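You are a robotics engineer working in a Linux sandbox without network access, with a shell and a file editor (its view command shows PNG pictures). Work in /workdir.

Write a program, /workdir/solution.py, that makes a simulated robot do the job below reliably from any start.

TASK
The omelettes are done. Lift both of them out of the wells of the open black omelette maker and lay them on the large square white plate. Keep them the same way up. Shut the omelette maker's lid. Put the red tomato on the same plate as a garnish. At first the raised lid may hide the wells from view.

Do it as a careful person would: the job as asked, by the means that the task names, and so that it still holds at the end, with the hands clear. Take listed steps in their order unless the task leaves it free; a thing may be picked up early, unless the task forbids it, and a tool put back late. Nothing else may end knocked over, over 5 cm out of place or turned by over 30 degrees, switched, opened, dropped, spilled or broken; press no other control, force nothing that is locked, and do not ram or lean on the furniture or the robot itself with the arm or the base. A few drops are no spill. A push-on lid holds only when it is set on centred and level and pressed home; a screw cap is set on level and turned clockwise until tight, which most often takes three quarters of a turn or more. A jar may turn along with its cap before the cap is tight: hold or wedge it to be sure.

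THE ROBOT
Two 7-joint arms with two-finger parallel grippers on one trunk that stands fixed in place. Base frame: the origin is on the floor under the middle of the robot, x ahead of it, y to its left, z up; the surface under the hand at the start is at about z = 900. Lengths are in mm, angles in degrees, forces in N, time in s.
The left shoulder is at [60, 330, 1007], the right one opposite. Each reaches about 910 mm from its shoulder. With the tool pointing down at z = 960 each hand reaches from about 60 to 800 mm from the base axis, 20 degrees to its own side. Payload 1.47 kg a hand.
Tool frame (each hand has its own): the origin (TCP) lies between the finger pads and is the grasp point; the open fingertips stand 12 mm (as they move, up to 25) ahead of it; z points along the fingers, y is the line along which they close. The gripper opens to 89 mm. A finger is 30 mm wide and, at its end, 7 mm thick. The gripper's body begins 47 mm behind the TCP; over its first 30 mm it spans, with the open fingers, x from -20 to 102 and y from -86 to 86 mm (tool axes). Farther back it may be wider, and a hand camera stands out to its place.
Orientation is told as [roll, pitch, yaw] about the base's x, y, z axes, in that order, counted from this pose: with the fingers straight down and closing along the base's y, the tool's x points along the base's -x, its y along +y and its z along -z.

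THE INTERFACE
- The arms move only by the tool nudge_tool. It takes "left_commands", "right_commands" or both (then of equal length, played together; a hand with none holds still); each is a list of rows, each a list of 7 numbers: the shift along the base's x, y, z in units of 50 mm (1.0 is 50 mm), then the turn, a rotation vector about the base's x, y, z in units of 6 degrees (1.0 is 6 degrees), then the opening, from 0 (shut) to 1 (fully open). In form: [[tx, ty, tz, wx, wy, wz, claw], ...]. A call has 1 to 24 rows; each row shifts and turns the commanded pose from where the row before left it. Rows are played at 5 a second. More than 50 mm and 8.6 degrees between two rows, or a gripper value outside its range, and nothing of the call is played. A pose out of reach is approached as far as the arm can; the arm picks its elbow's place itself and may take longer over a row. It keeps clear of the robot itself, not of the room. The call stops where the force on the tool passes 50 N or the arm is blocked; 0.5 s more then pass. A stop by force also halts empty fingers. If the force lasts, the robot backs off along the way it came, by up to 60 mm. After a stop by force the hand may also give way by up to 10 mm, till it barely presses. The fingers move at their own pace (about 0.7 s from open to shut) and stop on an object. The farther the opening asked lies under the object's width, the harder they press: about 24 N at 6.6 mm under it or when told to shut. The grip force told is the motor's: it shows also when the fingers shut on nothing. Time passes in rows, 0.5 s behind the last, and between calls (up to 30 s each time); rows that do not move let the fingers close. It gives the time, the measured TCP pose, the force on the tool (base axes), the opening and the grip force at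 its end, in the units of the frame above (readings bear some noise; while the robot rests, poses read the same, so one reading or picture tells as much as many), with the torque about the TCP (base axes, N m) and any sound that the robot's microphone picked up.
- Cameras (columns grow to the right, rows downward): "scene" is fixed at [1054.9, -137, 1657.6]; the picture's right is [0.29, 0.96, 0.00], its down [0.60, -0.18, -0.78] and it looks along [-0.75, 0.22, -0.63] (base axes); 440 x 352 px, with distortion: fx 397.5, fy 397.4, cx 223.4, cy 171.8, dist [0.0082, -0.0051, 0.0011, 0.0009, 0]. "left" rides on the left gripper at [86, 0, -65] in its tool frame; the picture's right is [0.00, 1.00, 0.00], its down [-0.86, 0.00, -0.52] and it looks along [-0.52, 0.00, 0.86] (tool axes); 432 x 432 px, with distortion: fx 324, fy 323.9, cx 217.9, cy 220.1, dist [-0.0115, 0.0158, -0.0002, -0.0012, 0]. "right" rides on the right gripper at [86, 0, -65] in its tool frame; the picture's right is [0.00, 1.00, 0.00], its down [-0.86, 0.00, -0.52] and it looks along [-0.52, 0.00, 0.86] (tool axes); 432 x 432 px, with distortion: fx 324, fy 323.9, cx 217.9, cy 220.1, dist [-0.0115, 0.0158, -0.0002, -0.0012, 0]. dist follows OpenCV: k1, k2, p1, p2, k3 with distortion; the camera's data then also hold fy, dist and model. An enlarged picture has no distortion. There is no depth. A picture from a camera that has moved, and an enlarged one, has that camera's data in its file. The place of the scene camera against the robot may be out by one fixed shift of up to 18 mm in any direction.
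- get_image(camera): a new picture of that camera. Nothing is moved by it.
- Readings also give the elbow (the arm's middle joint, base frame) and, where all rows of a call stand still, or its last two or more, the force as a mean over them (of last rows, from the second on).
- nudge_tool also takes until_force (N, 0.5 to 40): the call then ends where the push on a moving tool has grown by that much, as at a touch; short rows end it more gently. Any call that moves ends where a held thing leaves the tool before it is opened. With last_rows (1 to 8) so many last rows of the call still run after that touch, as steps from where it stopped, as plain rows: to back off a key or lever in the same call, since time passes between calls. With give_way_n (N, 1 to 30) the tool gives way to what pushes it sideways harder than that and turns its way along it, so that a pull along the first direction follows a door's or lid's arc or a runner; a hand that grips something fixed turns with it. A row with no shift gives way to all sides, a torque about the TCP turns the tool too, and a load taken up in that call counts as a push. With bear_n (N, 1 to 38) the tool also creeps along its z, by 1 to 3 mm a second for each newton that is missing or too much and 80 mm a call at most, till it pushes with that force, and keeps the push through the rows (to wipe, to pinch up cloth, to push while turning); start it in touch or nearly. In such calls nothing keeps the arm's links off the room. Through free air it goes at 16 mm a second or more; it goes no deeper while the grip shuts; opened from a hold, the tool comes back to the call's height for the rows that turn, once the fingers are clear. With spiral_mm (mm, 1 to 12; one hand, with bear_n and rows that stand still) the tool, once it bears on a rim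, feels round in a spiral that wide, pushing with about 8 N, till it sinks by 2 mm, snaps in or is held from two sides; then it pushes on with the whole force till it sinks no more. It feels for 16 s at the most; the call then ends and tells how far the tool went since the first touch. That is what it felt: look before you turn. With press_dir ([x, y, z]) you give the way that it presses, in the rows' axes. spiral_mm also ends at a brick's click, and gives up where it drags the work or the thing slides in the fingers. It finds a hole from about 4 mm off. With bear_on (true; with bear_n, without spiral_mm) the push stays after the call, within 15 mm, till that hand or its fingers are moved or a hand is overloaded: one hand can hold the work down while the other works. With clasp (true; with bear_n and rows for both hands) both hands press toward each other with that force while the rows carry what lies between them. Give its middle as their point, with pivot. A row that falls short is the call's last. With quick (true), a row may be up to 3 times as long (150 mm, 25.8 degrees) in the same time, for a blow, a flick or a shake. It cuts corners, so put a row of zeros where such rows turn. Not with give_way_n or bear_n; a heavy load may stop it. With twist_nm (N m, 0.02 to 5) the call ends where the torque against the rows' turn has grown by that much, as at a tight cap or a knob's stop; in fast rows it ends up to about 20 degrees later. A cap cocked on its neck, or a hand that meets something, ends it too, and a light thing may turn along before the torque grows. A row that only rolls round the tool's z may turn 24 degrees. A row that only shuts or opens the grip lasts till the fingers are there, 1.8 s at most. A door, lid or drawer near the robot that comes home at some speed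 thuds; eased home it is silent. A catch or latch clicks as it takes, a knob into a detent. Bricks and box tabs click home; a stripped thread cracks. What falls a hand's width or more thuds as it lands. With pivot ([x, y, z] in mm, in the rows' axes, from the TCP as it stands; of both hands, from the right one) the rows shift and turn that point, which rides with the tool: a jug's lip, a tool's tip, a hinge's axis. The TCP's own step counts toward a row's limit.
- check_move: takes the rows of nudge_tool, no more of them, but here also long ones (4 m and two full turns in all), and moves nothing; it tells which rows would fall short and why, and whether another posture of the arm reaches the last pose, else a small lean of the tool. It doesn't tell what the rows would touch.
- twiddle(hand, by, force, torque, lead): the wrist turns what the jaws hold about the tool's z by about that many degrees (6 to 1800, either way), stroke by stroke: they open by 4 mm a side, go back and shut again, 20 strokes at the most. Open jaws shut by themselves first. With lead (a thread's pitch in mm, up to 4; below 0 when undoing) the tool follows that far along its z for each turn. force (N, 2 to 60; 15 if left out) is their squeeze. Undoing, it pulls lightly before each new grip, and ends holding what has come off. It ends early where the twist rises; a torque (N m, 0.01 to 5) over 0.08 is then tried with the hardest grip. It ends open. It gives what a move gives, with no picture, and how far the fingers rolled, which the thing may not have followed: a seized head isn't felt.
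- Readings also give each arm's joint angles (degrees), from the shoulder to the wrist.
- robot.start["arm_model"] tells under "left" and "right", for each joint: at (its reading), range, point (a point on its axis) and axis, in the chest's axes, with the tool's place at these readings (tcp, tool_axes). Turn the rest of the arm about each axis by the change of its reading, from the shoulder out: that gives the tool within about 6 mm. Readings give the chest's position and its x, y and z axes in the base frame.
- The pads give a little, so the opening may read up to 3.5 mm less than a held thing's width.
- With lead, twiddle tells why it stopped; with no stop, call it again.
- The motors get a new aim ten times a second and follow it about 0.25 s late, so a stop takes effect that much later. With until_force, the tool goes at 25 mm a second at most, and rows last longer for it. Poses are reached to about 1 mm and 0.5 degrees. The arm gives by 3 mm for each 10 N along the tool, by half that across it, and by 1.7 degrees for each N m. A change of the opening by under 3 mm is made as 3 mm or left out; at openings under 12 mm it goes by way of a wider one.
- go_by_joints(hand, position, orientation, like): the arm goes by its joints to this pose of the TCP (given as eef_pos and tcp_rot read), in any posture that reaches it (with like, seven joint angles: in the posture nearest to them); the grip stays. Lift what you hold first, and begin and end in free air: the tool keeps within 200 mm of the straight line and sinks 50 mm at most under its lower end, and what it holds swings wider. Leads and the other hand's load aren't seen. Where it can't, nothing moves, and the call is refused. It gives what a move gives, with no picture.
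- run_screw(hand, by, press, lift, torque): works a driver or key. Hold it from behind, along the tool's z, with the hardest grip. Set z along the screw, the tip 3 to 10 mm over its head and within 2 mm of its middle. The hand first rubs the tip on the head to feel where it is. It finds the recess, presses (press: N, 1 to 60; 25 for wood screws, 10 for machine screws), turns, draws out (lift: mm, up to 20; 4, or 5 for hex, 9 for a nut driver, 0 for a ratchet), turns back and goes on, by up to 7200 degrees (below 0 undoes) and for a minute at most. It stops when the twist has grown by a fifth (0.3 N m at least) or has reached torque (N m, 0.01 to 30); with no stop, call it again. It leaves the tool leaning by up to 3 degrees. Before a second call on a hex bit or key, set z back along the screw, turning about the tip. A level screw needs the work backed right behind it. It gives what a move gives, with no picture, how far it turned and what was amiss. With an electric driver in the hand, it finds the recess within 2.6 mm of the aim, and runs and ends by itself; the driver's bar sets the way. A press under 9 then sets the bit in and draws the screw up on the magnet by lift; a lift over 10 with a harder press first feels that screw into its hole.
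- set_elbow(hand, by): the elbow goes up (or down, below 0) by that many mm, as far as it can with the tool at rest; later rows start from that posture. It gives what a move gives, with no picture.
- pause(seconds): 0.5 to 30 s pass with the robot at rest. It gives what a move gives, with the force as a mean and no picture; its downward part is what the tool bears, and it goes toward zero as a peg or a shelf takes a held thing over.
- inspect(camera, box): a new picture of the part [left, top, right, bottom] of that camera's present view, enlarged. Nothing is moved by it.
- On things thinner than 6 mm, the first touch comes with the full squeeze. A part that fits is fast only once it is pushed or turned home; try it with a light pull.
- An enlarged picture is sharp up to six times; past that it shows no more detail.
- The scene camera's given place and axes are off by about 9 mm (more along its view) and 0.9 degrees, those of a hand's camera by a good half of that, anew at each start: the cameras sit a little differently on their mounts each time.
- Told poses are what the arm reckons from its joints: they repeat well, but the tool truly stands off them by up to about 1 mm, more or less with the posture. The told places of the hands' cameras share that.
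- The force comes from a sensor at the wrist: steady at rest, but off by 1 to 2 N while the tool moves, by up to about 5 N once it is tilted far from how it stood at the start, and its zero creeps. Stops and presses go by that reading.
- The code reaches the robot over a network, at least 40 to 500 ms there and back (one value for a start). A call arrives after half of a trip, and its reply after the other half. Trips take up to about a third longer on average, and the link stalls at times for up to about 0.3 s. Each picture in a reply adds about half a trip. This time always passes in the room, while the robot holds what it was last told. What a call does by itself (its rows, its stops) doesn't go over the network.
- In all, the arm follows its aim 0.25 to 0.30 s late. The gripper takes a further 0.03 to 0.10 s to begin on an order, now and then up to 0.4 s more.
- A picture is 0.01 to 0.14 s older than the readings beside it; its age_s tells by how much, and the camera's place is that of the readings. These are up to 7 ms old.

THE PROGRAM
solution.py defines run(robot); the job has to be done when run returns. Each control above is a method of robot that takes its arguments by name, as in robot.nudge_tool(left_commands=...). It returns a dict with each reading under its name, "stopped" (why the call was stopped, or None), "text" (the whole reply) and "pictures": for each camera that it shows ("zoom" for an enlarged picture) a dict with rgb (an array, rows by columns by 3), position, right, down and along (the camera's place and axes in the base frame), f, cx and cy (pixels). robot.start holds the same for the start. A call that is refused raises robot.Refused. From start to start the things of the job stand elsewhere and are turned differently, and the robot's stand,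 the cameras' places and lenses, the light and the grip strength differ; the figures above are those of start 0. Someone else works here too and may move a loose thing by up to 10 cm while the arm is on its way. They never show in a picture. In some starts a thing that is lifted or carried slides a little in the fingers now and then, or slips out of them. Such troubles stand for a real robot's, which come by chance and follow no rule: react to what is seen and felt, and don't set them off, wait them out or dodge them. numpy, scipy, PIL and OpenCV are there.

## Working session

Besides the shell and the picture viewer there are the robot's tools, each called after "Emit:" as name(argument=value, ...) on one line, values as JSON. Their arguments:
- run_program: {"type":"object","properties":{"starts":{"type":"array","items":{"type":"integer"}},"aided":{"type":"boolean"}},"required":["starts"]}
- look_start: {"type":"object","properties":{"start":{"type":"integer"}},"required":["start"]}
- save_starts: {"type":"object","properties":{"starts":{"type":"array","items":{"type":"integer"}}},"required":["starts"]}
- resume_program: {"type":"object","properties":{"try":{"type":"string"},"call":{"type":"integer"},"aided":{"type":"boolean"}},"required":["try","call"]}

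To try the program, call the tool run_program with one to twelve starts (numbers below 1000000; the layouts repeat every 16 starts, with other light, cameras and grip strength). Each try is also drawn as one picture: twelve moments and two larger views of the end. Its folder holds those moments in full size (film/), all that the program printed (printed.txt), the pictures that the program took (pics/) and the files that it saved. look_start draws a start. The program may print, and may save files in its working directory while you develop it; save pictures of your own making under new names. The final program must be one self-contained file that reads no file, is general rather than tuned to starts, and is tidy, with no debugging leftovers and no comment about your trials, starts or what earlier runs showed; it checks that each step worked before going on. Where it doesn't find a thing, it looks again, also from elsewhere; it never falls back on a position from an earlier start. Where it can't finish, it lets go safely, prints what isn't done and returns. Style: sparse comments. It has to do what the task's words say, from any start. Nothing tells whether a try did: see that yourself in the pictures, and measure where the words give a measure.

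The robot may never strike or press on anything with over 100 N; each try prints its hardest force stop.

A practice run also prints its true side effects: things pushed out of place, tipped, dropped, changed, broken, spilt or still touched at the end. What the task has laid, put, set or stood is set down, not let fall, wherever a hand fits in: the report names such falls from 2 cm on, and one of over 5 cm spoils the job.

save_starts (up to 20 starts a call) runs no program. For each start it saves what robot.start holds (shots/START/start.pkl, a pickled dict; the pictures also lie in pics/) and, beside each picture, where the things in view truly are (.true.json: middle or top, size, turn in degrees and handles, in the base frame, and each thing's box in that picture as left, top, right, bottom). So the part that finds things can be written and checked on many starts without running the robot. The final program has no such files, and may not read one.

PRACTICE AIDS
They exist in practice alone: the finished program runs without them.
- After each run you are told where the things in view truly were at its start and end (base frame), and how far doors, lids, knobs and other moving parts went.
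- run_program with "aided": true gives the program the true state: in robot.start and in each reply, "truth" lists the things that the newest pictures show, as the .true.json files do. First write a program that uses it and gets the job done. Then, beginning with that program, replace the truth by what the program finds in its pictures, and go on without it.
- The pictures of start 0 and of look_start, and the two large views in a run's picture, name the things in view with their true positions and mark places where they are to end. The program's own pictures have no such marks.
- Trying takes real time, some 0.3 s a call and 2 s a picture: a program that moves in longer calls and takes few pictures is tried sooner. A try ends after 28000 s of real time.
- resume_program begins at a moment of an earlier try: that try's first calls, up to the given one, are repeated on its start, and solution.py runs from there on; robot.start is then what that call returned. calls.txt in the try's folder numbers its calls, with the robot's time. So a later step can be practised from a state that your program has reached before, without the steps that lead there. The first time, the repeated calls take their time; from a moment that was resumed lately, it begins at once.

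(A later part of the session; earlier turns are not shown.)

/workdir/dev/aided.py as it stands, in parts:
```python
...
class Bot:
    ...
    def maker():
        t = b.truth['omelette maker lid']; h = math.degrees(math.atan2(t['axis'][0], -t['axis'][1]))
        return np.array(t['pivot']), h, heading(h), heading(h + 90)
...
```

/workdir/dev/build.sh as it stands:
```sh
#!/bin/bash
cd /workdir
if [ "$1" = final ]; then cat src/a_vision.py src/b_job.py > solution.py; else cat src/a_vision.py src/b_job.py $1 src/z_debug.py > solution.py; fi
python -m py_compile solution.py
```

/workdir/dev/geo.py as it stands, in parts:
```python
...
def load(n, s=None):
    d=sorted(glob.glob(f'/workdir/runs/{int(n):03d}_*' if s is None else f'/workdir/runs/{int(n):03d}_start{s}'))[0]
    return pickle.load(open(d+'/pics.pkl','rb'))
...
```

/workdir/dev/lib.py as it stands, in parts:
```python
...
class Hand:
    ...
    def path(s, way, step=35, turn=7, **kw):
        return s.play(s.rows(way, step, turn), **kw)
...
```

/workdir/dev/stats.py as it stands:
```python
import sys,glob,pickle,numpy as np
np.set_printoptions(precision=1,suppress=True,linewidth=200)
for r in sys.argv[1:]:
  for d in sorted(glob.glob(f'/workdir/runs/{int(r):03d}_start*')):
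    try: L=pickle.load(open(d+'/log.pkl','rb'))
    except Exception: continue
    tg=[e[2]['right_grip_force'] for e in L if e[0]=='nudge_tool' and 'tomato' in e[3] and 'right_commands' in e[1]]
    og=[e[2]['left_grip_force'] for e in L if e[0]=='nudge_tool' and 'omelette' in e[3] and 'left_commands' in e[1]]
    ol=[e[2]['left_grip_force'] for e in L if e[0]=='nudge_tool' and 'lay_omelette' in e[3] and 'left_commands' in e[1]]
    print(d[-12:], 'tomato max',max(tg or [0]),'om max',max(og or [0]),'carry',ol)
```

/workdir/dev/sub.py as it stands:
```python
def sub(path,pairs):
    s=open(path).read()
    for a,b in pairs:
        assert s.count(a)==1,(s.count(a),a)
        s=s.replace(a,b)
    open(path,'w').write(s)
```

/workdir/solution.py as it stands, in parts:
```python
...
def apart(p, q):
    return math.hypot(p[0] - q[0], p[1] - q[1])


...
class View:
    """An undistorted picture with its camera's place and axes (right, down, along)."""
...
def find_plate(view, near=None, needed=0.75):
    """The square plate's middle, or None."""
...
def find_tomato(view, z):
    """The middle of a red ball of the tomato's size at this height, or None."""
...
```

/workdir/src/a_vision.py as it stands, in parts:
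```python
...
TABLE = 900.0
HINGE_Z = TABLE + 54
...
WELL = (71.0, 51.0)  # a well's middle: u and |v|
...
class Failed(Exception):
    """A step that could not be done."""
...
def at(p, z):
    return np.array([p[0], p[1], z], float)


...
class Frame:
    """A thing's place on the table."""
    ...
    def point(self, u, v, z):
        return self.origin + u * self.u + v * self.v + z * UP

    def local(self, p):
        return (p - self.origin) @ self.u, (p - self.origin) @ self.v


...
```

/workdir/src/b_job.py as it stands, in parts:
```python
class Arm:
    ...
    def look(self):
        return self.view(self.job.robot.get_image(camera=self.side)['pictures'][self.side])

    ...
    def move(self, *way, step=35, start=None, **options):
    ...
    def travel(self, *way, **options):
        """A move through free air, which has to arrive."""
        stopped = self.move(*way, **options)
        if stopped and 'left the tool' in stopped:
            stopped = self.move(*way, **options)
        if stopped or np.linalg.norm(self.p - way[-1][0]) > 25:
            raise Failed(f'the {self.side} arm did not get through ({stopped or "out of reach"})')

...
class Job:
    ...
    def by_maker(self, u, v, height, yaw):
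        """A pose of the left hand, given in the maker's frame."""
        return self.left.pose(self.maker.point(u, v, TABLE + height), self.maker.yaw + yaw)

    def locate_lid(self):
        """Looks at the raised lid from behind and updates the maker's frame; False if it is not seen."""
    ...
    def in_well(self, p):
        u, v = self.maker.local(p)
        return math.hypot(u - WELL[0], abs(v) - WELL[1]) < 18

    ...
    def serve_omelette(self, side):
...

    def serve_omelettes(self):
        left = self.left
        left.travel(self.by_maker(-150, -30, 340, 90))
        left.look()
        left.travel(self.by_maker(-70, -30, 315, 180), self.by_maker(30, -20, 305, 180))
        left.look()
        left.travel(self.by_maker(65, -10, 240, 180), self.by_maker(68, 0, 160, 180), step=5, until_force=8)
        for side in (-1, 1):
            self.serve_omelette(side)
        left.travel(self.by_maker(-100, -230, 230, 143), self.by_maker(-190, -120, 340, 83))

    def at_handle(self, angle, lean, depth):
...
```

Emit:
run_program(starts=[67,68,69,70,71,72,73,74])

```text
start 67: the program ran to its end; ended at 197 s after 109 calls; force stops 0; side effects: none; picture: runs/032_start67/film.png
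truly, at the start (base frame, mm): omelette middle [625.0, 112.0, 948.0]; square dinner plate middle [497.0, -85.0, 915.0], turned 88.0 degrees; omelette middle [648.0, 212.0, 948.0]; omelette maker lid middle [539.0, 183.0, 1038.0], turned to 99.0 degrees (shut 0.0, open 99.0); tomato middle [438.0, -264.0, 934.0]; omelette maker switch middle [519.0, 188.0, 1032.0], turned to -11.0 degrees (shut -11.0, open 11.0); spinach leaf middle [596.0, -227.0, 979.0], turned -167.0 degrees; omelette maker middle [670.0, 154.0, 933.0], turned 77.0 degrees; spinach leaf middle [609.0, -234.0, 975.0], turned -8.0 degrees; spinach leaf middle [604.0, -253.0, 968.0], turned -20.0 degrees; spinach leaf middle [603.0, -229.0, 954.0], turned 68.0 degrees
truly, at the end (base frame, mm): omelette middle [503.0, -124.0, 918.0]; square dinner plate middle [497.0, -85.0, 915.0], turned 88.0 degrees; omelette middle [504.0, -47.0, 919.0]; omelette maker lid middle [654.0, 159.0, 970.0], turned to -0.0 degrees (shut 0.0, open 99.0); tomato middle [446.0, -90.0, 942.0]; omelette maker switch middle [652.0, 160.0, 991.0], turned to -11.0 degrees (shut -11.0, open 11.0); parsley bunch middle [616.0, 393.0, 962.0], turned 90.0 degrees; small whisk middle [477.0, -429.0, 982.0], turned 91.0 degrees; leaf-shaped mat middle [595.0, 358.0, 901.0], its own corners [[811.0, 200.0, 902.0], [746.0, 441.0, 901.0], [505.0, 545.0, 901.0], [474.0, 193.0, 901.0]], 100% lying open; omelette maker middle [670.0, 155.0, 932.0], turned 78.0 degrees; omelette maker cord middle [522.0, 477.0, 917.0]; measuring jug middle [496.0, -415.0, 941.0], turned -112.0 degrees; spinach leaf middle [596.0, -227.0, 979.0], turned -167.0 degrees; spinach leaf middle [621.0, -265.0, 984.0], turned 131.0 degrees; spinach leaf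 middle [604.0, -253.0, 968.0], turned -20.0 degrees; spinach leaf middle [609.0, -234.0, 975.0], turned -8.0 degrees
truly, parts that move: omelette maker lid turns from 0 (shut) to 99 (open) degrees: 99 at the start, -0 to 99 on the way, -0 at the end; omelette maker switch turns from -11 (shut) to 11 (open) degrees: -11 at the start, -11 to -11 on the way, -11 at the end
75 ['jaws', 'lower_lid'] heard : thud
Both omelettes and the tomato are on the plate, and the lid is shut.

start 68: the program ran to its end; ended at 182 s after 110 calls; force stops 0; side effects: none; picture: runs/032_start68/film.png
truly, at the start (base frame, mm): omelette middle [575.0, 162.0, 948.0]; square dinner plate middle [445.0, -34.0, 915.0], turned 89.0 degrees; omelette middle [598.0, 262.0, 948.0]; omelette maker lid middle [489.0, 234.0, 1038.0], turned to 99.0 degrees (shut 0.0, open 99.0); tomato middle [352.0, -222.0, 934.0]; omelette maker switch middle [469.0, 238.0, 1032.0], turned to -11.0 degrees (shut -11.0, open 11.0); spinach leaf middle [546.0, -177.0, 979.0], turned -167.0 degrees; spinach leaf middle [559.0, -184.0, 975.0], turned -8.0 degrees; spinach leaf middle [564.0, -185.0, 970.0], turned -38.0 degrees; spinach leaf middle [553.0, -179.0, 954.0], turned 68.0 degrees; spinach leaf middle [554.0, -203.0, 968.0], turned -20.0 degrees; spinach leaf middle [571.0, -215.0, 984.0], turned 131.0 degrees; spinach leaf middle [595.0, -179.0, 988.0], turned -95.0 degrees; spinach leaf middle [578.0, -153.0, 958.0], turned -119.0 degrees; spinach leaf middle [588.0, -189.0, 978.0], turned -87.0 degrees; spinach leaf middle [599.0, -159.0, 971.0], turned 100.0 degrees
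truly, at the end (base frame, mm): omelette middle [465.0, -70.0, 919.0]; square dinner plate middle [446.0, -34.0, 915.0], turned 89.0 degrees; omelette middle [467.0, 2.0, 920.0]; omelette maker lid middle [605.0, 208.0, 970.0], turned to -0.0 degrees (shut 0.0, open 99.0); tomato middle [402.0, -32.0, 942.0]; omelette maker switch middle [603.0, 208.0, 991.0], turned to -11.0 degrees (shut -11.0, open 11.0); small whisk middle [427.0, -379.0, 982.0], turned 91.0 degrees; parsley bunch middle [565.0, 443.0, 962.0], turned 90.0 degrees; leaf-shaped mat middle [545.0, 408.0, 901.0], its own corners [[761.0, 250.0, 902.0], [696.0, 491.0, 901.0], [455.0, 595.0, 901.0], [425.0, 243.0, 901.0]], 100% lying open; measuring jug middle [447.0, -365.0, 941.0], turned -112.0 degrees; omelette maker cord middle [473.0, 527.0, 917.0]; omelette maker middle [622.0, 204.0, 932.0], turned 77.0 degrees; spinach leaf middle [546.0, -177.0, 979.0], turned -167.0 degrees; spinach leaf middle [571.0, -215.0, 984.0], turned 131.0 degrees; spinach leaf middle [554.0, -203.0, 968.0], turned -20.0 degrees; spinach leaf middle [559.0, -184.0, 975.0], turned -8.0 degrees
truly, parts that move: omelette maker lid turns from 0 (shut) to 99 (open) degrees: 99 at the start, -0 to 99 on the way, -0 at the end; omelette maker switch turns from -11 (shut) to 11 (open) degrees: -11 at the start, -11 to -11 on the way, -11 at the end
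76 ['jaws', 'lower_lid'] heard : thud
Both omelettes and the tomato are on the plate, and the lid is shut.

start 69: the program ran to its end; ended at 221 s after 111 calls; force stops 0; side effects: none; picture: runs/032_start69/film.png
truly, at the start (base frame, mm): omelette middle [625.0, 112.0, 948.0]; square dinner plate middle [496.0, -85.0, 915.0], turned 89.0 degrees; omelette middle [648.0, 212.0, 948.0]; omelette maker lid middle [539.0, 183.0, 1038.0], turned to 99.0 degrees (shut 0.0, open 99.0); tomato middle [415.0, -267.0, 934.0]; omelette maker switch middle [519.0, 188.0, 1032.0], turned to -11.0 degrees (shut -11.0, open 11.0); spinach leaf middle [596.0, -227.0, 979.0], turned -167.0 degrees; spinach leaf middle [609.0, -234.0, 975.0], turned -8.0 degrees
truly, at the end (base frame, mm): omelette middle [507.0, -122.0, 918.0]; square dinner plate middle [496.0, -84.0, 915.0], turned 89.0 degrees; omelette middle [508.0, -47.0, 919.0]; omelette maker lid middle [656.0, 158.0, 970.0], turned to -0.0 degrees (shut 0.0, open 99.0); tomato middle [446.0, -92.0, 942.0]; omelette maker switch middle [654.0, 158.0, 991.0], turned to -11.0 degrees (shut -11.0, open 11.0); parsley bunch middle [615.0, 392.0, 962.0], turned 90.0 degrees; small whisk middle [477.0, -429.0, 982.0], turned 91.0 degrees; leaf-shaped mat middle [595.0, 358.0, 901.0], its own corners [[811.0, 200.0, 902.0], [746.0, 441.0, 901.0], [505.0, 544.0, 901.0], [475.0, 193.0, 901.0]], 100% lying open; omelette maker cord middle [523.0, 476.0, 917.0]; omelette maker middle [673.0, 154.0, 932.0], turned 79.0 degrees; measuring jug middle [496.0, -415.0, 941.0], turned -112.0 degrees; spinach leaf middle [596.0, -227.0, 979.0], turned -167.0 degrees; spinach leaf middle [621.0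, -265.0, 984.0], turned 131.0 degrees; spinach leaf middle [604.0, -253.0, 968.0], turned -20.0 degrees; spinach leaf middle [609.0, -234.0, 975.0], turned -8.0 degrees
truly, parts that move: omelette maker lid turns from 0 (shut) to 99 (open) degrees: 99 at the start, -0 to 99 on the way, -0 at the end; omelette maker switch turns from -11 (shut) to 11 (open) degrees: -11 at the start, -11 to -11 on the way, -11 at the end
22 ['jaws', 'take_omelette'] stopped in row 1 (left hand): the held thing left the tool; the commanded pose is now the 
75 ['jaws', 'lower_lid'] heard : thud
Both omelettes and the tomato are on the plate, and the lid is shut.

start 70: the program ran to its end; ended at 194 s after 110 calls; force stops 0; side effects: none; picture: runs/032_start70/film.png
truly, at the start (base frame, mm): omelette middle [625.0, 162.0, 948.0]; square dinner plate middle [496.0, -35.0, 915.0], turned 89.0 degrees; omelette middle [648.0, 262.0, 948.0]; omelette maker lid middle [539.0, 233.0, 1038.0], turned to 99.0 degrees (shut 0.0, open 99.0); tomato middle [401.0, -214.0, 934.0]; omelette maker switch middle [519.0, 238.0, 1032.0], turned to -11.0 degrees (shut -11.0, open 11.0); spinach leaf middle [596.0, -177.0, 979.0], turned -167.0 degrees; spinach leaf middle [609.0, -184.0, 975.0], turned -8.0 degrees; spinach leaf middle [604.0, -203.0, 968.0], turned -20.0 degrees; spinach leaf middle [603.0, -179.0, 954.0], turned 68.0 degrees; spinach leaf middle [614.0, -185.0, 970.0], turned -38.0 degrees; spinach leaf middle [621.0, -215.0, 984.0], turned 131.0 degrees; spinach leaf middle [628.0, -153.0, 958.0], turned -119.0 degrees; spinach leaf middle [645.0, -179.0, 988.0], turned -95.0 degrees
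truly, at the end (base frame, mm): omelette middle [515.0, -70.0, 919.0]; square dinner plate middle [496.0, -34.0, 915.0], turned 89.0 degrees; omelette middle [516.0, 1.0, 920.0]; omelette maker lid middle [654.0, 208.0, 970.0], turned to -0.0 degrees (shut 0.0, open 99.0); tomato middle [451.0, -32.0, 942.0]; omelette maker switch middle [652.0, 209.0, 991.0], turned to -11.0 degrees (shut -11.0, open 11.0); small whisk middle [477.0, -379.0, 982.0], turned 91.0 degrees; parsley bunch middle [616.0, 443.0, 962.0], turned 90.0 degrees; measuring jug middle [496.0, -365.0, 941.0], turned -112.0 degrees; leaf-shaped mat middle [595.0, 408.0, 901.0], its own corners [[811.0, 250.0, 902.0], [746.0, 491.0, 901.0], [505.0, 595.0, 901.0], [474.0, 243.0, 901.0]], 100% lying open; omelette maker middle [671.0, 204.0, 932.0], turned 77.0 degrees; omelette maker cord middle [523.0, 527.0, 917.0]; spinach leaf middle [596.0, -177.0, 979.0], turned -167.0 degrees; spinach leaf middle [621.0, -215.0, 984.0], turned 131.0 degrees; spinach leaf middle [604.0, -203.0, 968.0], turned -20.0 degrees; spinach leaf middle [609.0, -184.0, 975.0], turned -8.0 degrees
truly, parts that move: omelette maker lid turns from 0 (shut) to 99 (open) degrees: 99 at the start, -0 to 99 on the way, -0 at the end; omelette maker switch turns from -11 (shut) to 11 (open) degrees: -11 at the start, -11 to -11 on the way, -11 at the end
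76 ['jaws', 'lower_lid'] heard : thud
Both omelettes and the tomato are on the plate, and the lid is shut.

start 71: the program ran to its end; ended at 200 s after 109 calls; force stops 0; side effects: none; picture: runs/032_start71/film.png
truly, at the start (base frame, mm): omelette middle [625.0, 62.0, 948.0]; square dinner plate middle [500.0, -135.0, 915.0], turned 87.0 degrees; omelette middle [648.0, 162.0, 948.0]; omelette maker lid middle [539.0, 134.0, 1038.0], turned to 99.0 degrees (shut 0.0, open 99.0); tomato middle [417.0, -303.0, 934.0]; omelette maker switch middle [519.0, 138.0, 1032.0], turned to -11.0 degrees (shut -11.0, open 11.0); spinach leaf middle [596.0, -277.0, 979.0], turned -167.0 degrees
truly, at the end (base frame, mm): omelette middle [517.0, -173.0, 919.0]; square dinner plate middle [500.0, -135.0, 915.0], turned 87.0 degrees; omelette middle [516.0, -99.0, 920.0]; omelette maker lid middle [655.0, 109.0, 970.0], turned to -0.0 degrees (shut 0.0, open 99.0); tomato middle [454.0, -140.0, 942.0]; omelette maker switch middle [653.0, 110.0, 991.0], turned to -11.0 degrees (shut -11.0, open 11.0); small whisk middle [477.0, -479.0, 982.0], turned 91.0 degrees; parsley bunch middle [615.0, 343.0, 962.0], turned 90.0 degrees; measuring jug middle [497.0, -465.0, 941.0], turned -112.0 degrees; leaf-shaped mat middle [595.0, 308.0, 901.0], its own corners [[811.0, 150.0, 902.0], [746.0, 391.0, 901.0], [505.0, 495.0, 901.0], [474.0, 143.0, 901.0]], 100% lying open; omelette maker cord middle [522.0, 427.0, 917.0]; omelette maker middle [672.0, 105.0, 932.0], turned 78.0 degrees; spinach leaf middle [596.0, -277.0, 979.0], turned -167.0 degrees; spinach leaf middle [621.0, -315.0, 984.0], turned 131.0 degrees; spinach leaf middle [604.0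, -303.0, 968.0], turned -20.0 degrees; spinach leaf middle [609.0, -284.0, 975.0], turned -8.0 degrees
truly, parts that move: omelette maker lid turns from 0 (shut) to 99 (open) degrees: 99 at the start, -0 to 99 on the way, -0 at the end; omelette maker switch turns from -11 (shut) to 11 (open) degrees: -11 at the start, -11 to -11 on the way, -11 at the end
73 ['jaws', 'lower_lid'] heard : thud
Both omelettes and the tomato are on the plate, and the lid is shut.

start 72: the program ran to its end; ended at 184 s after 107 calls; force stops 0; side effects: none; picture: runs/032_start72/film.png
truly, at the start (base frame, mm): omelette middle [575.0, 112.0, 948.0]; square dinner plate middle [450.0, -86.0, 915.0], turned 87.0 degrees; omelette middle [598.0, 212.0, 948.0]; omelette maker lid middle [489.0, 183.0, 1038.0], turned to 99.0 degrees (shut 0.0, open 99.0); tomato middle [363.0, -259.0, 934.0]; omelette maker switch middle [469.0, 188.0, 1032.0], turned to -11.0 degrees (shut -11.0, open 11.0); spinach leaf middle [546.0, -227.0, 979.0], turned -167.0 degrees; spinach leaf middle [559.0, -234.0, 975.0], turned -8.0 degrees; spinach leaf middle [564.0, -235.0, 970.0], turned -38.0 degrees; spinach leaf middle [553.0, -229.0, 954.0], turned 68.0 degrees; spinach leaf middle [554.0, -253.0, 968.0], turned -20.0 degrees; spinach leaf middle [578.0, -203.0, 958.0], turned -119.0 degrees; spinach leaf middle [595.0, -229.0, 988.0], turned -95.0 degrees; spinach leaf middle [571.0, -265.0, 984.0], turned 131.0 degrees; spinach leaf middle [598.0, -194.0, 967.0], turned -65.0 degrees; spinach leaf middle [598.0, -209.0, 971.0], turned 100.0 degrees
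truly, at the end (base frame, mm): omelette middle [464.0, -120.0, 919.0]; square dinner plate middle [450.0, -85.0, 915.0], turned 87.0 degrees; omelette middle [467.0, -50.0, 919.0]; omelette maker lid middle [604.0, 159.0, 970.0], turned to -0.0 degrees (shut 0.0, open 99.0); tomato middle [403.0, -88.0, 942.0]; omelette maker switch middle [602.0, 160.0, 991.0], turned to -11.0 degrees (shut -11.0, open 11.0); small whisk middle [427.0, -429.0, 982.0], turned 91.0 degrees; parsley bunch middle [566.0, 393.0, 962.0], turned 90.0 degrees; measuring jug middle [446.0, -415.0, 941.0], turned -112.0 degrees; leaf-shaped mat middle [545.0, 358.0, 901.0], its own corners [[761.0, 200.0, 902.0], [696.0, 441.0, 901.0], [455.0, 545.0, 901.0], [424.0, 193.0, 901.0]], 100% lying open; omelette maker cord middle [472.0, 476.0, 917.0]; spinach leaf middle [546.0, -227.0, 979.0], turned -167.0 degrees; omelette maker middle [621.0, 155.0, 932.0], turned 79.0 degrees; spinach leaf middle [571.0, -265.0, 984.0], turned 131.0 degrees; spinach leaf middle [554.0, -253.0, 968.0], turned -20.0 degrees; spinach leaf middle [559.0, -234.0, 975.0], turned -8.0 degrees
truly, parts that move: omelette maker lid turns from 0 (shut) to 99 (open) degrees: 99 at the start, 0 to 99 on the way, -0 at the end; omelette maker switch turns from -11 (shut) to 11 (open) degrees: -11 at the start, -11 to -11 on the way, -11 at the end
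72 ['jaws', 'lower_lid'] heard : thud
Both omelettes and the tomato are on the plate, and the lid is shut.

start 73: the program ran to its end; ended at 213 s after 109 calls; force stops 0; side effects: none; picture: runs/032_start73/film.png
truly, at the start (base frame, mm): omelette middle [575.0, 112.0, 948.0]; square dinner plate middle [446.0, -84.0, 915.0], turned 89.0 degrees; omelette middle [598.0, 212.0, 948.0]; omelette maker lid middle [489.0, 184.0, 1038.0], turned to 99.0 degrees (shut 0.0, open 99.0); tomato middle [353.0, -263.0, 934.0]; omelette maker switch middle [469.0, 188.0, 1032.0], turned to -11.0 degrees (shut -11.0, open 11.0); spinach leaf middle [546.0, -227.0, 979.0], turned -167.0 degrees; omelette maker middle [620.0, 154.0, 933.0], turned 77.0 degrees; parsley bunch middle [565.0, 393.0, 962.0], turned 90.0 degrees; spinach leaf middle [559.0, -234.0, 975.0], turned -8.0 degrees; spinach leaf middle [564.0, -235.0, 970.0], turned -38.0 degrees; spinach leaf middle [554.0, -253.0, 968.0], turned -20.0 degrees; spinach leaf middle [553.0, -229.0, 954.0], turned 68.0 degrees; spinach leaf middle [571.0, -265.0, 984.0], turned 131.0 degrees; spinach leaf middle [595.0, -229.0, 988.0], turned -95.0 degrees; spinach leaf middle [578.0, -203.0, 958.0], turned -119.0 degrees
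truly, at the end (base frame, mm): omelette middle [464.0, -120.0, 919.0]; square dinner plate middle [446.0, -84.0, 915.0], turned 89.0 degrees; omelette middle [464.0, -48.0, 920.0]; omelette maker lid middle [605.0, 159.0, 970.0], turned to -0.0 degrees (shut 0.0, open 99.0); tomato middle [401.0, -84.0, 942.0]; omelette maker switch middle [603.0, 160.0, 991.0], turned to -11.0 degrees (shut -11.0, open 11.0); small whisk middle [427.0, -429.0, 982.0], turned 91.0 degrees; parsley bunch middle [565.0, 393.0, 962.0], turned 90.0 degrees; measuring jug middle [447.0, -415.0, 941.0], turned -112.0 degrees; leaf-shaped mat middle [545.0, 358.0, 901.0], its own corners [[761.0, 200.0, 902.0], [696.0, 441.0, 901.0], [455.0, 545.0, 901.0], [424.0, 193.0, 901.0]], 100% lying open; omelette maker cord middle [472.0, 477.0, 917.0]; omelette maker middle [622.0, 155.0, 932.0], turned 78.0 degrees; spinach leaf middle [546.0, -227.0, 979.0], turned -167.0 degrees; spinach leaf middle [571.0, -265.0, 984.0], turned 131.0 degrees; spinach leaf middle [554.0, -253.0, 968.0], turned -20.0 degrees; spinach leaf middle [559.0, -234.0, 975.0], turned -8.0 degrees
truly, parts that move: omelette maker lid turns from 0 (shut) to 99 (open) degrees: 99 at the start, -0 to 99 on the way, -0 at the end; omelette maker switch turns from -11 (shut) to 11 (open) degrees: -11 at the start, -11 to -11 on the way, -11 at the end
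44 ['jaws', 'take_omelette'] stopped in row 1 (left hand): the held thing left the tool; the commanded pose is now the 
73 ['jaws', 'lower_lid'] heard : thud
Both omelettes and the tomato are on the plate, and the lid is shut.

start 74: the program ran to its end; ended at 213 s after 110 calls; force stops 0; side effects: none; picture: runs/032_start74/film.png
truly, at the start (base frame, mm): omelette middle [625.0, 112.0, 948.0]; square dinner plate middle [495.0, -84.0, 915.0], turned 89.0 degrees; omelette middle [648.0, 212.0, 948.0]; omelette maker lid middle [539.0, 184.0, 1038.0], turned to 99.0 degrees (shut 0.0, open 99.0); tomato middle [449.0, -275.0, 934.0]; omelette maker switch middle [519.0, 188.0, 1032.0], turned to -11.0 degrees (shut -11.0, open 11.0); spinach leaf middle [596.0, -227.0, 979.0], turned -167.0 degrees; spinach leaf middle [609.0, -234.0, 975.0], turned -8.0 degrees; spinach leaf middle [604.0, -253.0, 968.0], turned -20.0 degrees; spinach leaf middle [603.0, -229.0, 954.0], turned 68.0 degrees
truly, at the end (base frame, mm): omelette middle [510.0, -124.0, 919.0]; square dinner plate middle [496.0, -84.0, 915.0], turned 90.0 degrees; omelette middle [512.0, -49.0, 919.0]; omelette maker lid middle [653.0, 159.0, 970.0], turned to -0.0 degrees (shut 0.0, open 99.0); tomato middle [447.0, -89.0, 942.0]; omelette maker switch middle [651.0, 160.0, 991.0], turned to -11.0 degrees (shut -11.0, open 11.0); parsley bunch middle [615.0, 393.0, 962.0], turned 90.0 degrees; small whisk middle [477.0, -429.0, 982.0], turned 91.0 degrees; leaf-shaped mat middle [595.0, 358.0, 901.0], its own corners [[811.0, 200.0, 902.0], [746.0, 441.0, 901.0], [505.0, 545.0, 901.0], [474.0, 193.0, 901.0]], 100% lying open; omelette maker cord middle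 [522.0, 478.0, 917.0]; omelette maker middle [670.0, 155.0, 932.0], turned 77.0 degrees; measuring jug middle [497.0, -415.0, 941.0], turned -112.0 degrees; spinach leaf middle [596.0, -227.0, 979.0], turned -167.0 degrees; spinach leaf middle [621.0, -265.0, 984.0], turned 131.0 degrees; spinach leaf middle [604.0, -253.0, 968.0], turned -20.0 degrees; spinach leaf middle [609.0, -234.0, 975.0], turned -8.0 degrees
truly, parts that move: omelette maker lid turns from 0 (shut) to 99 (open) degrees: 99 at the start, -0 to 99 on the way, -0 at the end; omelette maker switch turns from -11 (shut) to 11 (open) degrees: -11 at the start, -11 to -11 on the way, -11 at the end
75 ['jaws', 'lower_lid'] heard : thud
Both omelettes and the tomato are on the plate, and the lid is shut.
```

```bash
cd /workdir && python dev/stats.py 32 && python dev/log.py 32:69 14 34 && python dev/log.py 32:73 36 56
```

```text
/032_start67 tomato max 6.1 om max 4.2 carry [3.0, 3.6, 3.2, 2.7, 2.9, 3.1]
/032_start68 tomato max 5.2 om max 4.2 carry [2.9, 2.8, 3.4, 2.9, 3.1, 3.0]
/032_start69 tomato max 8.5 om max 4.1 carry [4.1, 3.4, 3.9, 2.2, 3.0, 3.3]
/032_start70 tomato max 5.7 om max 4.5 carry [2.6, 3.2, 3.5, 3.4, 3.3, 3.1]
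/032_start71 tomato max 8.8 om max 4.4 carry [2.7, 3.8, 2.6, 2.3, 2.8, 2.6]
/032_start72 tomato max 5.7 om max 3.4 carry [2.3, 2.4, 2.9, 2.4, 2.6, 2.0]
/032_start73 tomato max 8.8 om max 3.7 carry [3.2, 2.8, 2.6, 2.4, 2.7, 3.0]
/032_start74 tomato max 8.9 om max 4.1 carry [3.4, 3.2, 3.5, 2.0, 2.4, 2.9]
14 29.8 l take_omelette<serve_omelette [628.1 113.1 983.9] [   0.    0. -156.] F [0.1 0.  0.1] w 56.0 g 0.0  
15 31.7 l jaws<take_omelette [629.1 113.2 974. ] [   0.    0. -156.] F [-2.3  0.5  7.4] w 56.4 g 1.4  
16 34.2 l jaws<take_omelette [628.9 112.8 969.8] [  -0.    0. -156.] F [-0.6  0.1  5.8] w 42.8 g 0.1  
17 36.9 l jaws<take_omelette [628.4 112.3 969.4] [   0.    0. -156.] F [-2.  -1.   7.6] w 46.8 g 0.8  
18 38.9 l jaws<take_omelette [628.6 112.8 968.4] [   0.    0. -156.] F [-1.  -0.6  7.4] w 40.4 g 1.0  
19 40.8 l jaws<take_omelette [628.6 112.8 968.4] [   0.    0. -156.] F [-1.  -0.6  7.3] w 40.4 g 1.4  
20 43.3 l jaws<take_omelette [628.8 112.9 965.7] [   0.    0. -156.] F [-0.8 -0.4  6.9] w 34.0 g 2.6  
21 45.9 l jaws<take_omelette [628.6 112.2 963.8] [   0.   -0. -156.] F [ 0.1 -1.   5.9] w 28.8 g 4.1  
22 46.9 l jaws<take_omelette [628.5 112.2 964.3] [   0.   -0. -156.] F [ 0.  -0.3  1.7] w 28.4 g 2.3 d): the held thing left the tool;  
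23 49.4 l jaws<take_omelette [629.1 111.9 963.7] [   0.    0. -156.] F [-2.7  0.6  7.6] w 24.8 g 2.9  
24 51.5 l jaws<take_omelette [629.5 111.5 963.7] [   0.    0. -156.] F [-1.3 -0.2  6.9] w 22.8 g 3.8  
25 53.5 l take_omelette<serve_omelette [628.3 112.6 994.8] [   0.   -0. -156.] F [-0.2 -0.5 -0.4] w 22.8 g 3.6  
26 55.2 l lay_omelette<serve_omelette [611.5  30.1 995.4] [   0.    0. -156.] F [ 0.2  0.  -0.5] w 22.8 g 4.1  
27 57.6 l lay_omelette<serve_omelette [ 510.5 -118.8  972.7] [   0.    0. -160.] F [ 0.1  0.4 -0.4] w 22.8 g 3.4  
28 get_image {'camera': 'right'} ['lay_omelette']
29 62.2 l lower<lay_omelette [ 511.6 -120.6  936.6] [   0.    0. -160.] F [ 0.  -0.2  0.8] w 23.2 g 3.9 nd): the force on the tool changed 
30 63.5 l jaws<serve_omelette [ 511.6 -120.6  936.6] [   0.    0. -160.] F [ 0.  -0.1  0.2] w 35.2 g 0.9  
31 65.1 l shift<serve_omelette [ 511.4 -120.5  943.4] [   0.    0. -160.] F [ 0.1 -0.3  0.1] w 52.4 g 0.1  
32 66.7 l travel<serve_omelette [ 511.5 -120.6 1025.6] [   0.    0. -160.] F [-0.3 -0.6  0.4] w 52.4 g 0.1  
33 69.5 l travel<serve_omelette [ 611.9   14.1 1039.7] [ -0.  -0. 168.] F [ 0.  -0.2  0.2] w 52.4 g 0.0  
34 get_image {'camera': 'right'} ['watch_plate']
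36 73.2 l take_omelette<serve_omelette [599.3 210.5 983.2] [  0.   0. 130.] F [0.4 0.  0.1] w 55.9 g 0.0  
37 75.1 l jaws<take_omelette [600.  211.  974.6] [ -0.   0. 131.] F [-0.5  1.2  5.8] w 56.2 g 1.4  
38 77.1 l jaws<take_omelette [599.7 211.7 971.4] [ -0.   0. 130.] F [-1.1  1.4  6.6] w 52.2 g 0.4  
39 79.4 l jaws<take_omelette [599.4 210.8 970. ] [ -0.   0. 130.] F [-2.   1.2  6.5] w 45.1 g 0.4  
40 82.1 l jaws<take_omelette [599.6 210.6 969. ] [ -0.   0. 130.] F [-0.7  1.1  6.6] w 44.0 g 0.0  
41 84.2 l jaws<take_omelette [600.4 210.4 966.2] [ -0.   1. 130.] F [-1.2  1.1  6.8] w 36.6 g 1.7  
42 86.0 l jaws<take_omelette [599.7 210.2 965.4] [ -0.   0. 130.] F [-1.6  1.4  7.1] w 34.4 g 1.5  
43 88.5 l jaws<take_omelette [599.4 210.4 963.8] [ -1.   1. 130.] F [0.2 0.4 6.9] w 28.5 g 3.2  
44 89.5 l jaws<take_omelette [599.3 210.3 964.3] [ -1.   1. 130.] F [0.2 0.3 2. ] w 28.5 g 2.5 d): the held thing left the tool;  
45 92.2 l jaws<take_omelette [600.8 211.  963.6] [ -1.   1. 130.] F [-0.8  0.9  7.8] w 24.8 g 3.4  
46 94.1 l take_omelette<serve_omelette [599.7 210.5 995.9] [ -1.   0. 130.] F [ 0.3  0.3 -0.6] w 24.4 g 2.2  
47 96.6 l lay_omelette<serve_omelette [563.5  28.7 995.3] [  0.   0. 130.] F [ 0.3  0.  -0.4] w 24.4 g 2.4  
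48 98.6 l lay_omelette<serve_omelette [468.1 -47.2 973.1] [  0.  -0. 160.] F [ 0.2  0.1 -0.4] w 24.4 g 2.7  
49 get_image {'camera': 'right'} ['lay_omelette']
50 103.2 l lower<lay_omelette [467.  -48.  937.9] [  0.   0. 160.] F [0.4 0.  0.6] w 24.4 g 3.0 nd): the force on the tool changed 
51 104.5 l jaws<serve_omelette [466.6 -48.6 938.4] [  0.   0. 160.] F [-0.7 -1.5  1.1] w 36.6 g 0.4  
52 106.0 l shift<serve_omelette [466.5 -48.6 944.5] [  0.   0. 160.] F [ 0.3  0.1 -0.1] w 51.4 g 0.1  
53 107.5 l travel<serve_omelette [ 466.4  -48.5 1025. ] [  0.  -0. 160.] F [ 0.4  0.  -0.4] w 51.4 g 0.0  
54 109.2 l travel<serve_omelette [ 565.2   14.3 1041. ] [  0.   0. 169.] F [ 0.3 -0.1  0.3] w 51.4 g 0.0  
55 get_image {'camera': 'right'} ['watch_plate']
56 114.1 l travel<serve_omelettes [ 309.5   95.9 1239.8] [-0.  0. 72.] F [0.1 0.  0.2] w 51.4 g 0.1  
```

View /workdir/runs/032_start69/film.png

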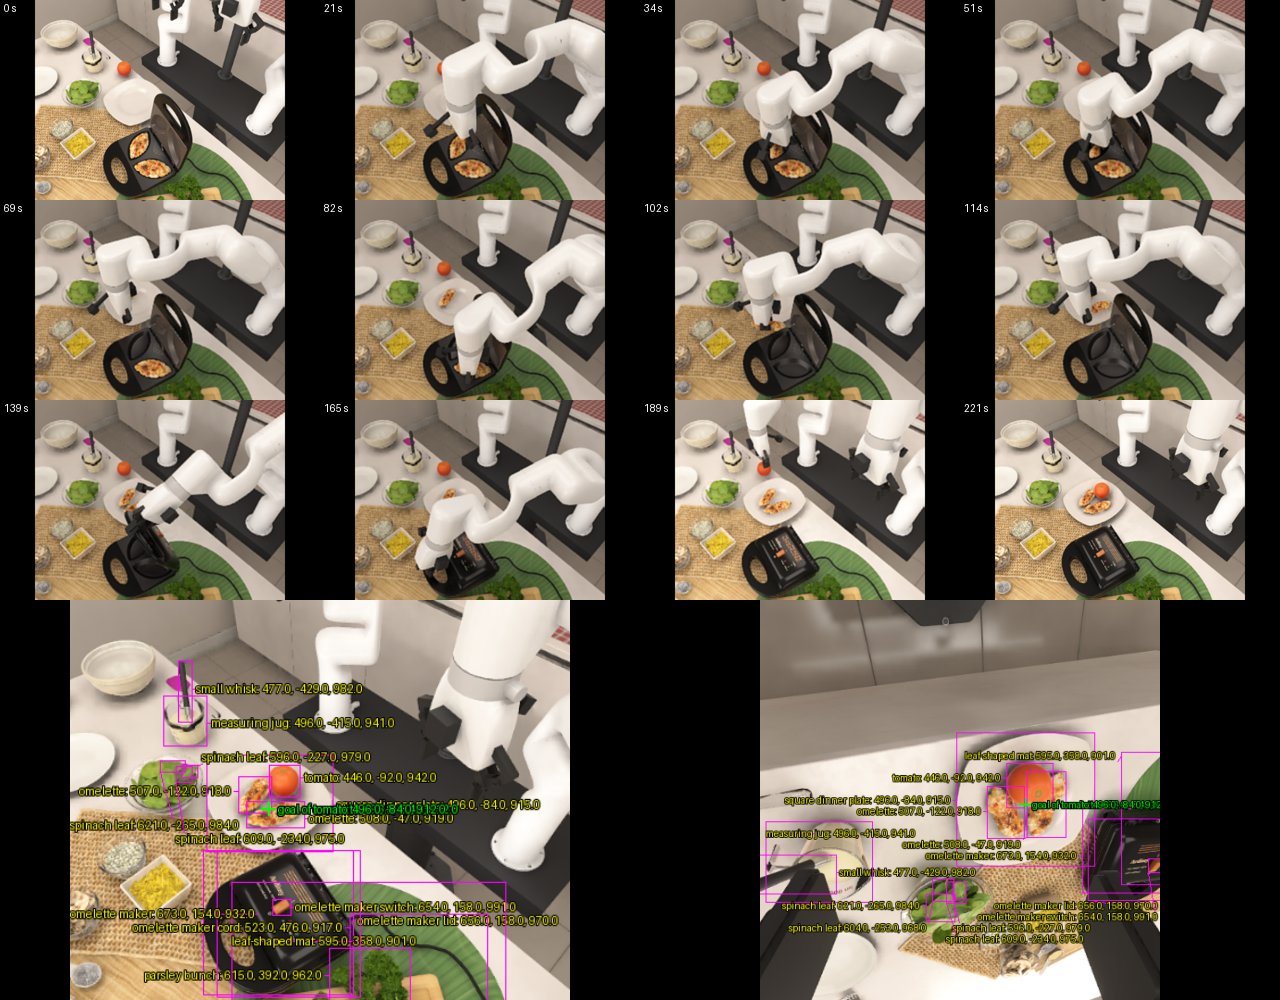

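```bash
cd /workdir && ls runs/032_start69 && cat > dev/moved.py <<'EOF'
import sys,glob,pickle,numpy as np
sys.path.insert(0,'/workdir')
import solution as S
for d in sorted(glob.glob('/workdir/runs/0[1-3][0-9]_start*')):
    if d.split('/')[-1][:3] not in ('019','020','031','032'): continue
    try: L=pickle.load(open(d+'/log.pkl','rb'))
    except Exception: continue
    st=L[0][2]
    t=S.find_tomato(S.View(st['pictures']['right']),933.5)
    if t is None: t=S.find_tomato(S.View(st['pictures']['scene']),933.5)
    p=S.find_plate(S.View(st['pictures']['right']))
    g=[e[2]['right_eef_pos'] for e in L if e[0]=='nudge_tool' and 'tomato' in e[3] and 'right_commands' in e[1] and e[2]['right_grip_force']>3]
    print(d[-11:], 'tomato moved', None if t is None else round(S.apart(t,g[0])), 'laid from first plate', None if p is None else round(S.apart(p,g[-1])), len(L))
EOF
python dev/moved.py
```

```text
calls.txt
film
film.png
log.pkl
pics
printed.txt
solution.py
019_start38 tomato moved 9 laid from first plate 50 112
019_start40 tomato moved 10 laid from first plate None 112
019_start41 tomato moved 4 laid from first plate 44 110
019_start42 tomato moved 10 laid from first plate 42 110
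019_start43 tomato moved 8 laid from first plate None 115
019_start44 tomato moved 8 laid from first plate None 110
020_start45 tomato moved 9 laid from first plate 43 112
020_start46 tomato moved 4 laid from first plate 45 132
020_start47 tomato moved 1 laid from first plate 49 111
020_start48 tomato moved 6 laid from first plate 46 112
020_start49 tomato moved 9 laid from first plate 48 110
020_start50 tomato moved 2 laid from first plate 51 109
020_start51 tomato moved 6 laid from first plate 46 109
020_start52 tomato moved 1 laid from first plate 47 111
020_start53 tomato moved 11 laid from first plate None 108
020_start54 tomato moved 3 laid from first plate 50 110
031_start55 tomato moved 3 laid from first plate 42 111
031_start56 tomato moved 4 laid from first plate 44 113
031_start57 tomato moved 7 laid from first plate 42 115
031_start58 tomato moved 2 laid from first plate 48 136
031_start59 tomato moved 8 laid from first plate None 118
031_start60 tomato moved 2 laid from first plate 48 111
031_start61 tomato moved 3 laid from first plate 48 113
031_start62 tomato moved 6 laid from first plate 45 111
031_start63 tomato moved 4 laid from first plate 52 111
031_start64 tomato moved 3 laid from first plate 44 114
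031_start65 tomato moved 7 laid from first plate 49 111
031_start66 tomato moved 6 laid from first plate 54 109
032_start67 tomato moved 15 laid from first plate None 110
032_start68 tomato moved 4 laid from first plate 47 111
032_start69 tomato moved 5 laid from first plate 47 112
032_start70 tomato moved 6 laid from first plate 51 111
032_start71 tomato moved 2 laid from first plate 44 110
032_start72 tomato moved 10 laid from first plate 40 108
032_start73 tomato moved 4 laid from first plate 42 110
032_start74 tomato moved 8 laid from first plate 57 111
```

```bash
cd /workdir && cp -r src src_backup_032 && python - <<'EOF'
import sys
sys.path.insert(0,'dev')
from sub import sub
sub('src/b_job.py', [('''    def serve_omelettes(self):
        left = self.left
        left.travel(self.by_maker(-150, -30, 340, 90))
        left.look()
        left.travel(self.by_maker(-70, -30, 315, 180), self.by_maker(30, -20, 305, 180))
        left.look()
        left.travel(self.by_maker(65, -10, 240, 180), self.by_maker(68, 0, 160, 180), step=5, until_force=8)
        for side in (-1, 1):
            self.serve_omelette(side)
        left.travel(self.by_maker(-100, -230, 230, 143), self.by_maker(-190, -120, 340, 83))
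''', '''    def reach_wells(self):
        """Turns the hand round above the lid and lowers it to the wells; starts over if they are not there."""
        left = self.left
        for _ in range(3):
            way = [self.by_maker(*pose) for pose in ((-150, -30, 340, 90), (-70, -30, 315, 180), (30, -20, 305, 180))]
            for part in (way[:1], way[1:]):
                left.travel(*part)
                left.look()
            if not left.move(self.by_maker(65, -10, 240, 180), self.by_maker(68, 0, 160, 180), step=5, until_force=8):
                seen = find_omelettes(left.look(), self.maker.point(WELL[0], 0, HINGE_Z - 3))
                if not seen or self.in_well(seen[0].centre):
                    return
            left.travel((at(left.p, TABLE + 305), left.R), *way[::-1])
            if not self.locate_lid():
                break
        raise Failed('the wells were not reached')

    def serve_omelettes(self):
        self.reach_wells()
        for side in (-1, 1):
            self.serve_omelette(side)
        self.left.travel(self.by_maker(-100, -230, 230, 143), self.by_maker(-190, -120, 340, 83))
''')])
EOF
cat > dev/inj_maker.py <<'EOF'


_find = Job.find_things
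def _wrong(self):
    _find(self)
    k = int(abs(self.robot.start['left_eef_pos'][0] * 10 + self.robot.start['right_eef_pos'][1] * 10)) % 5
    du, dv, dyaw = [(-85, 0, 0), (70, 20, 0), (0, -65, 5), (-45, -40, -5), (-30, 0, 0)][k]
    print('offset', du, dv, dyaw)
    self.maker = Frame(*self.maker.point(du, dv, 0)[:2], self.maker.yaw + dyaw)
Job.find_things = _wrong
_fo = find_omelettes
_rw = Job.reach_wells
def _reach(self):
    global find_omelettes
    def spy(view, near):
        r = _fo(view, near)
        print('seen', [np.round(self.maker.local(o.centre)) for o in r])
        return r
    find_omelettes = spy
    _rw(self)
    find_omelettes = _fo
    raise Failed('test ends')
Job.reach_wells = _reach
EOF
dev/build.sh dev/inj_maker.py; awk 'length>120' src/a_vision.py src/b_job.py
```

```text
(no output)
```

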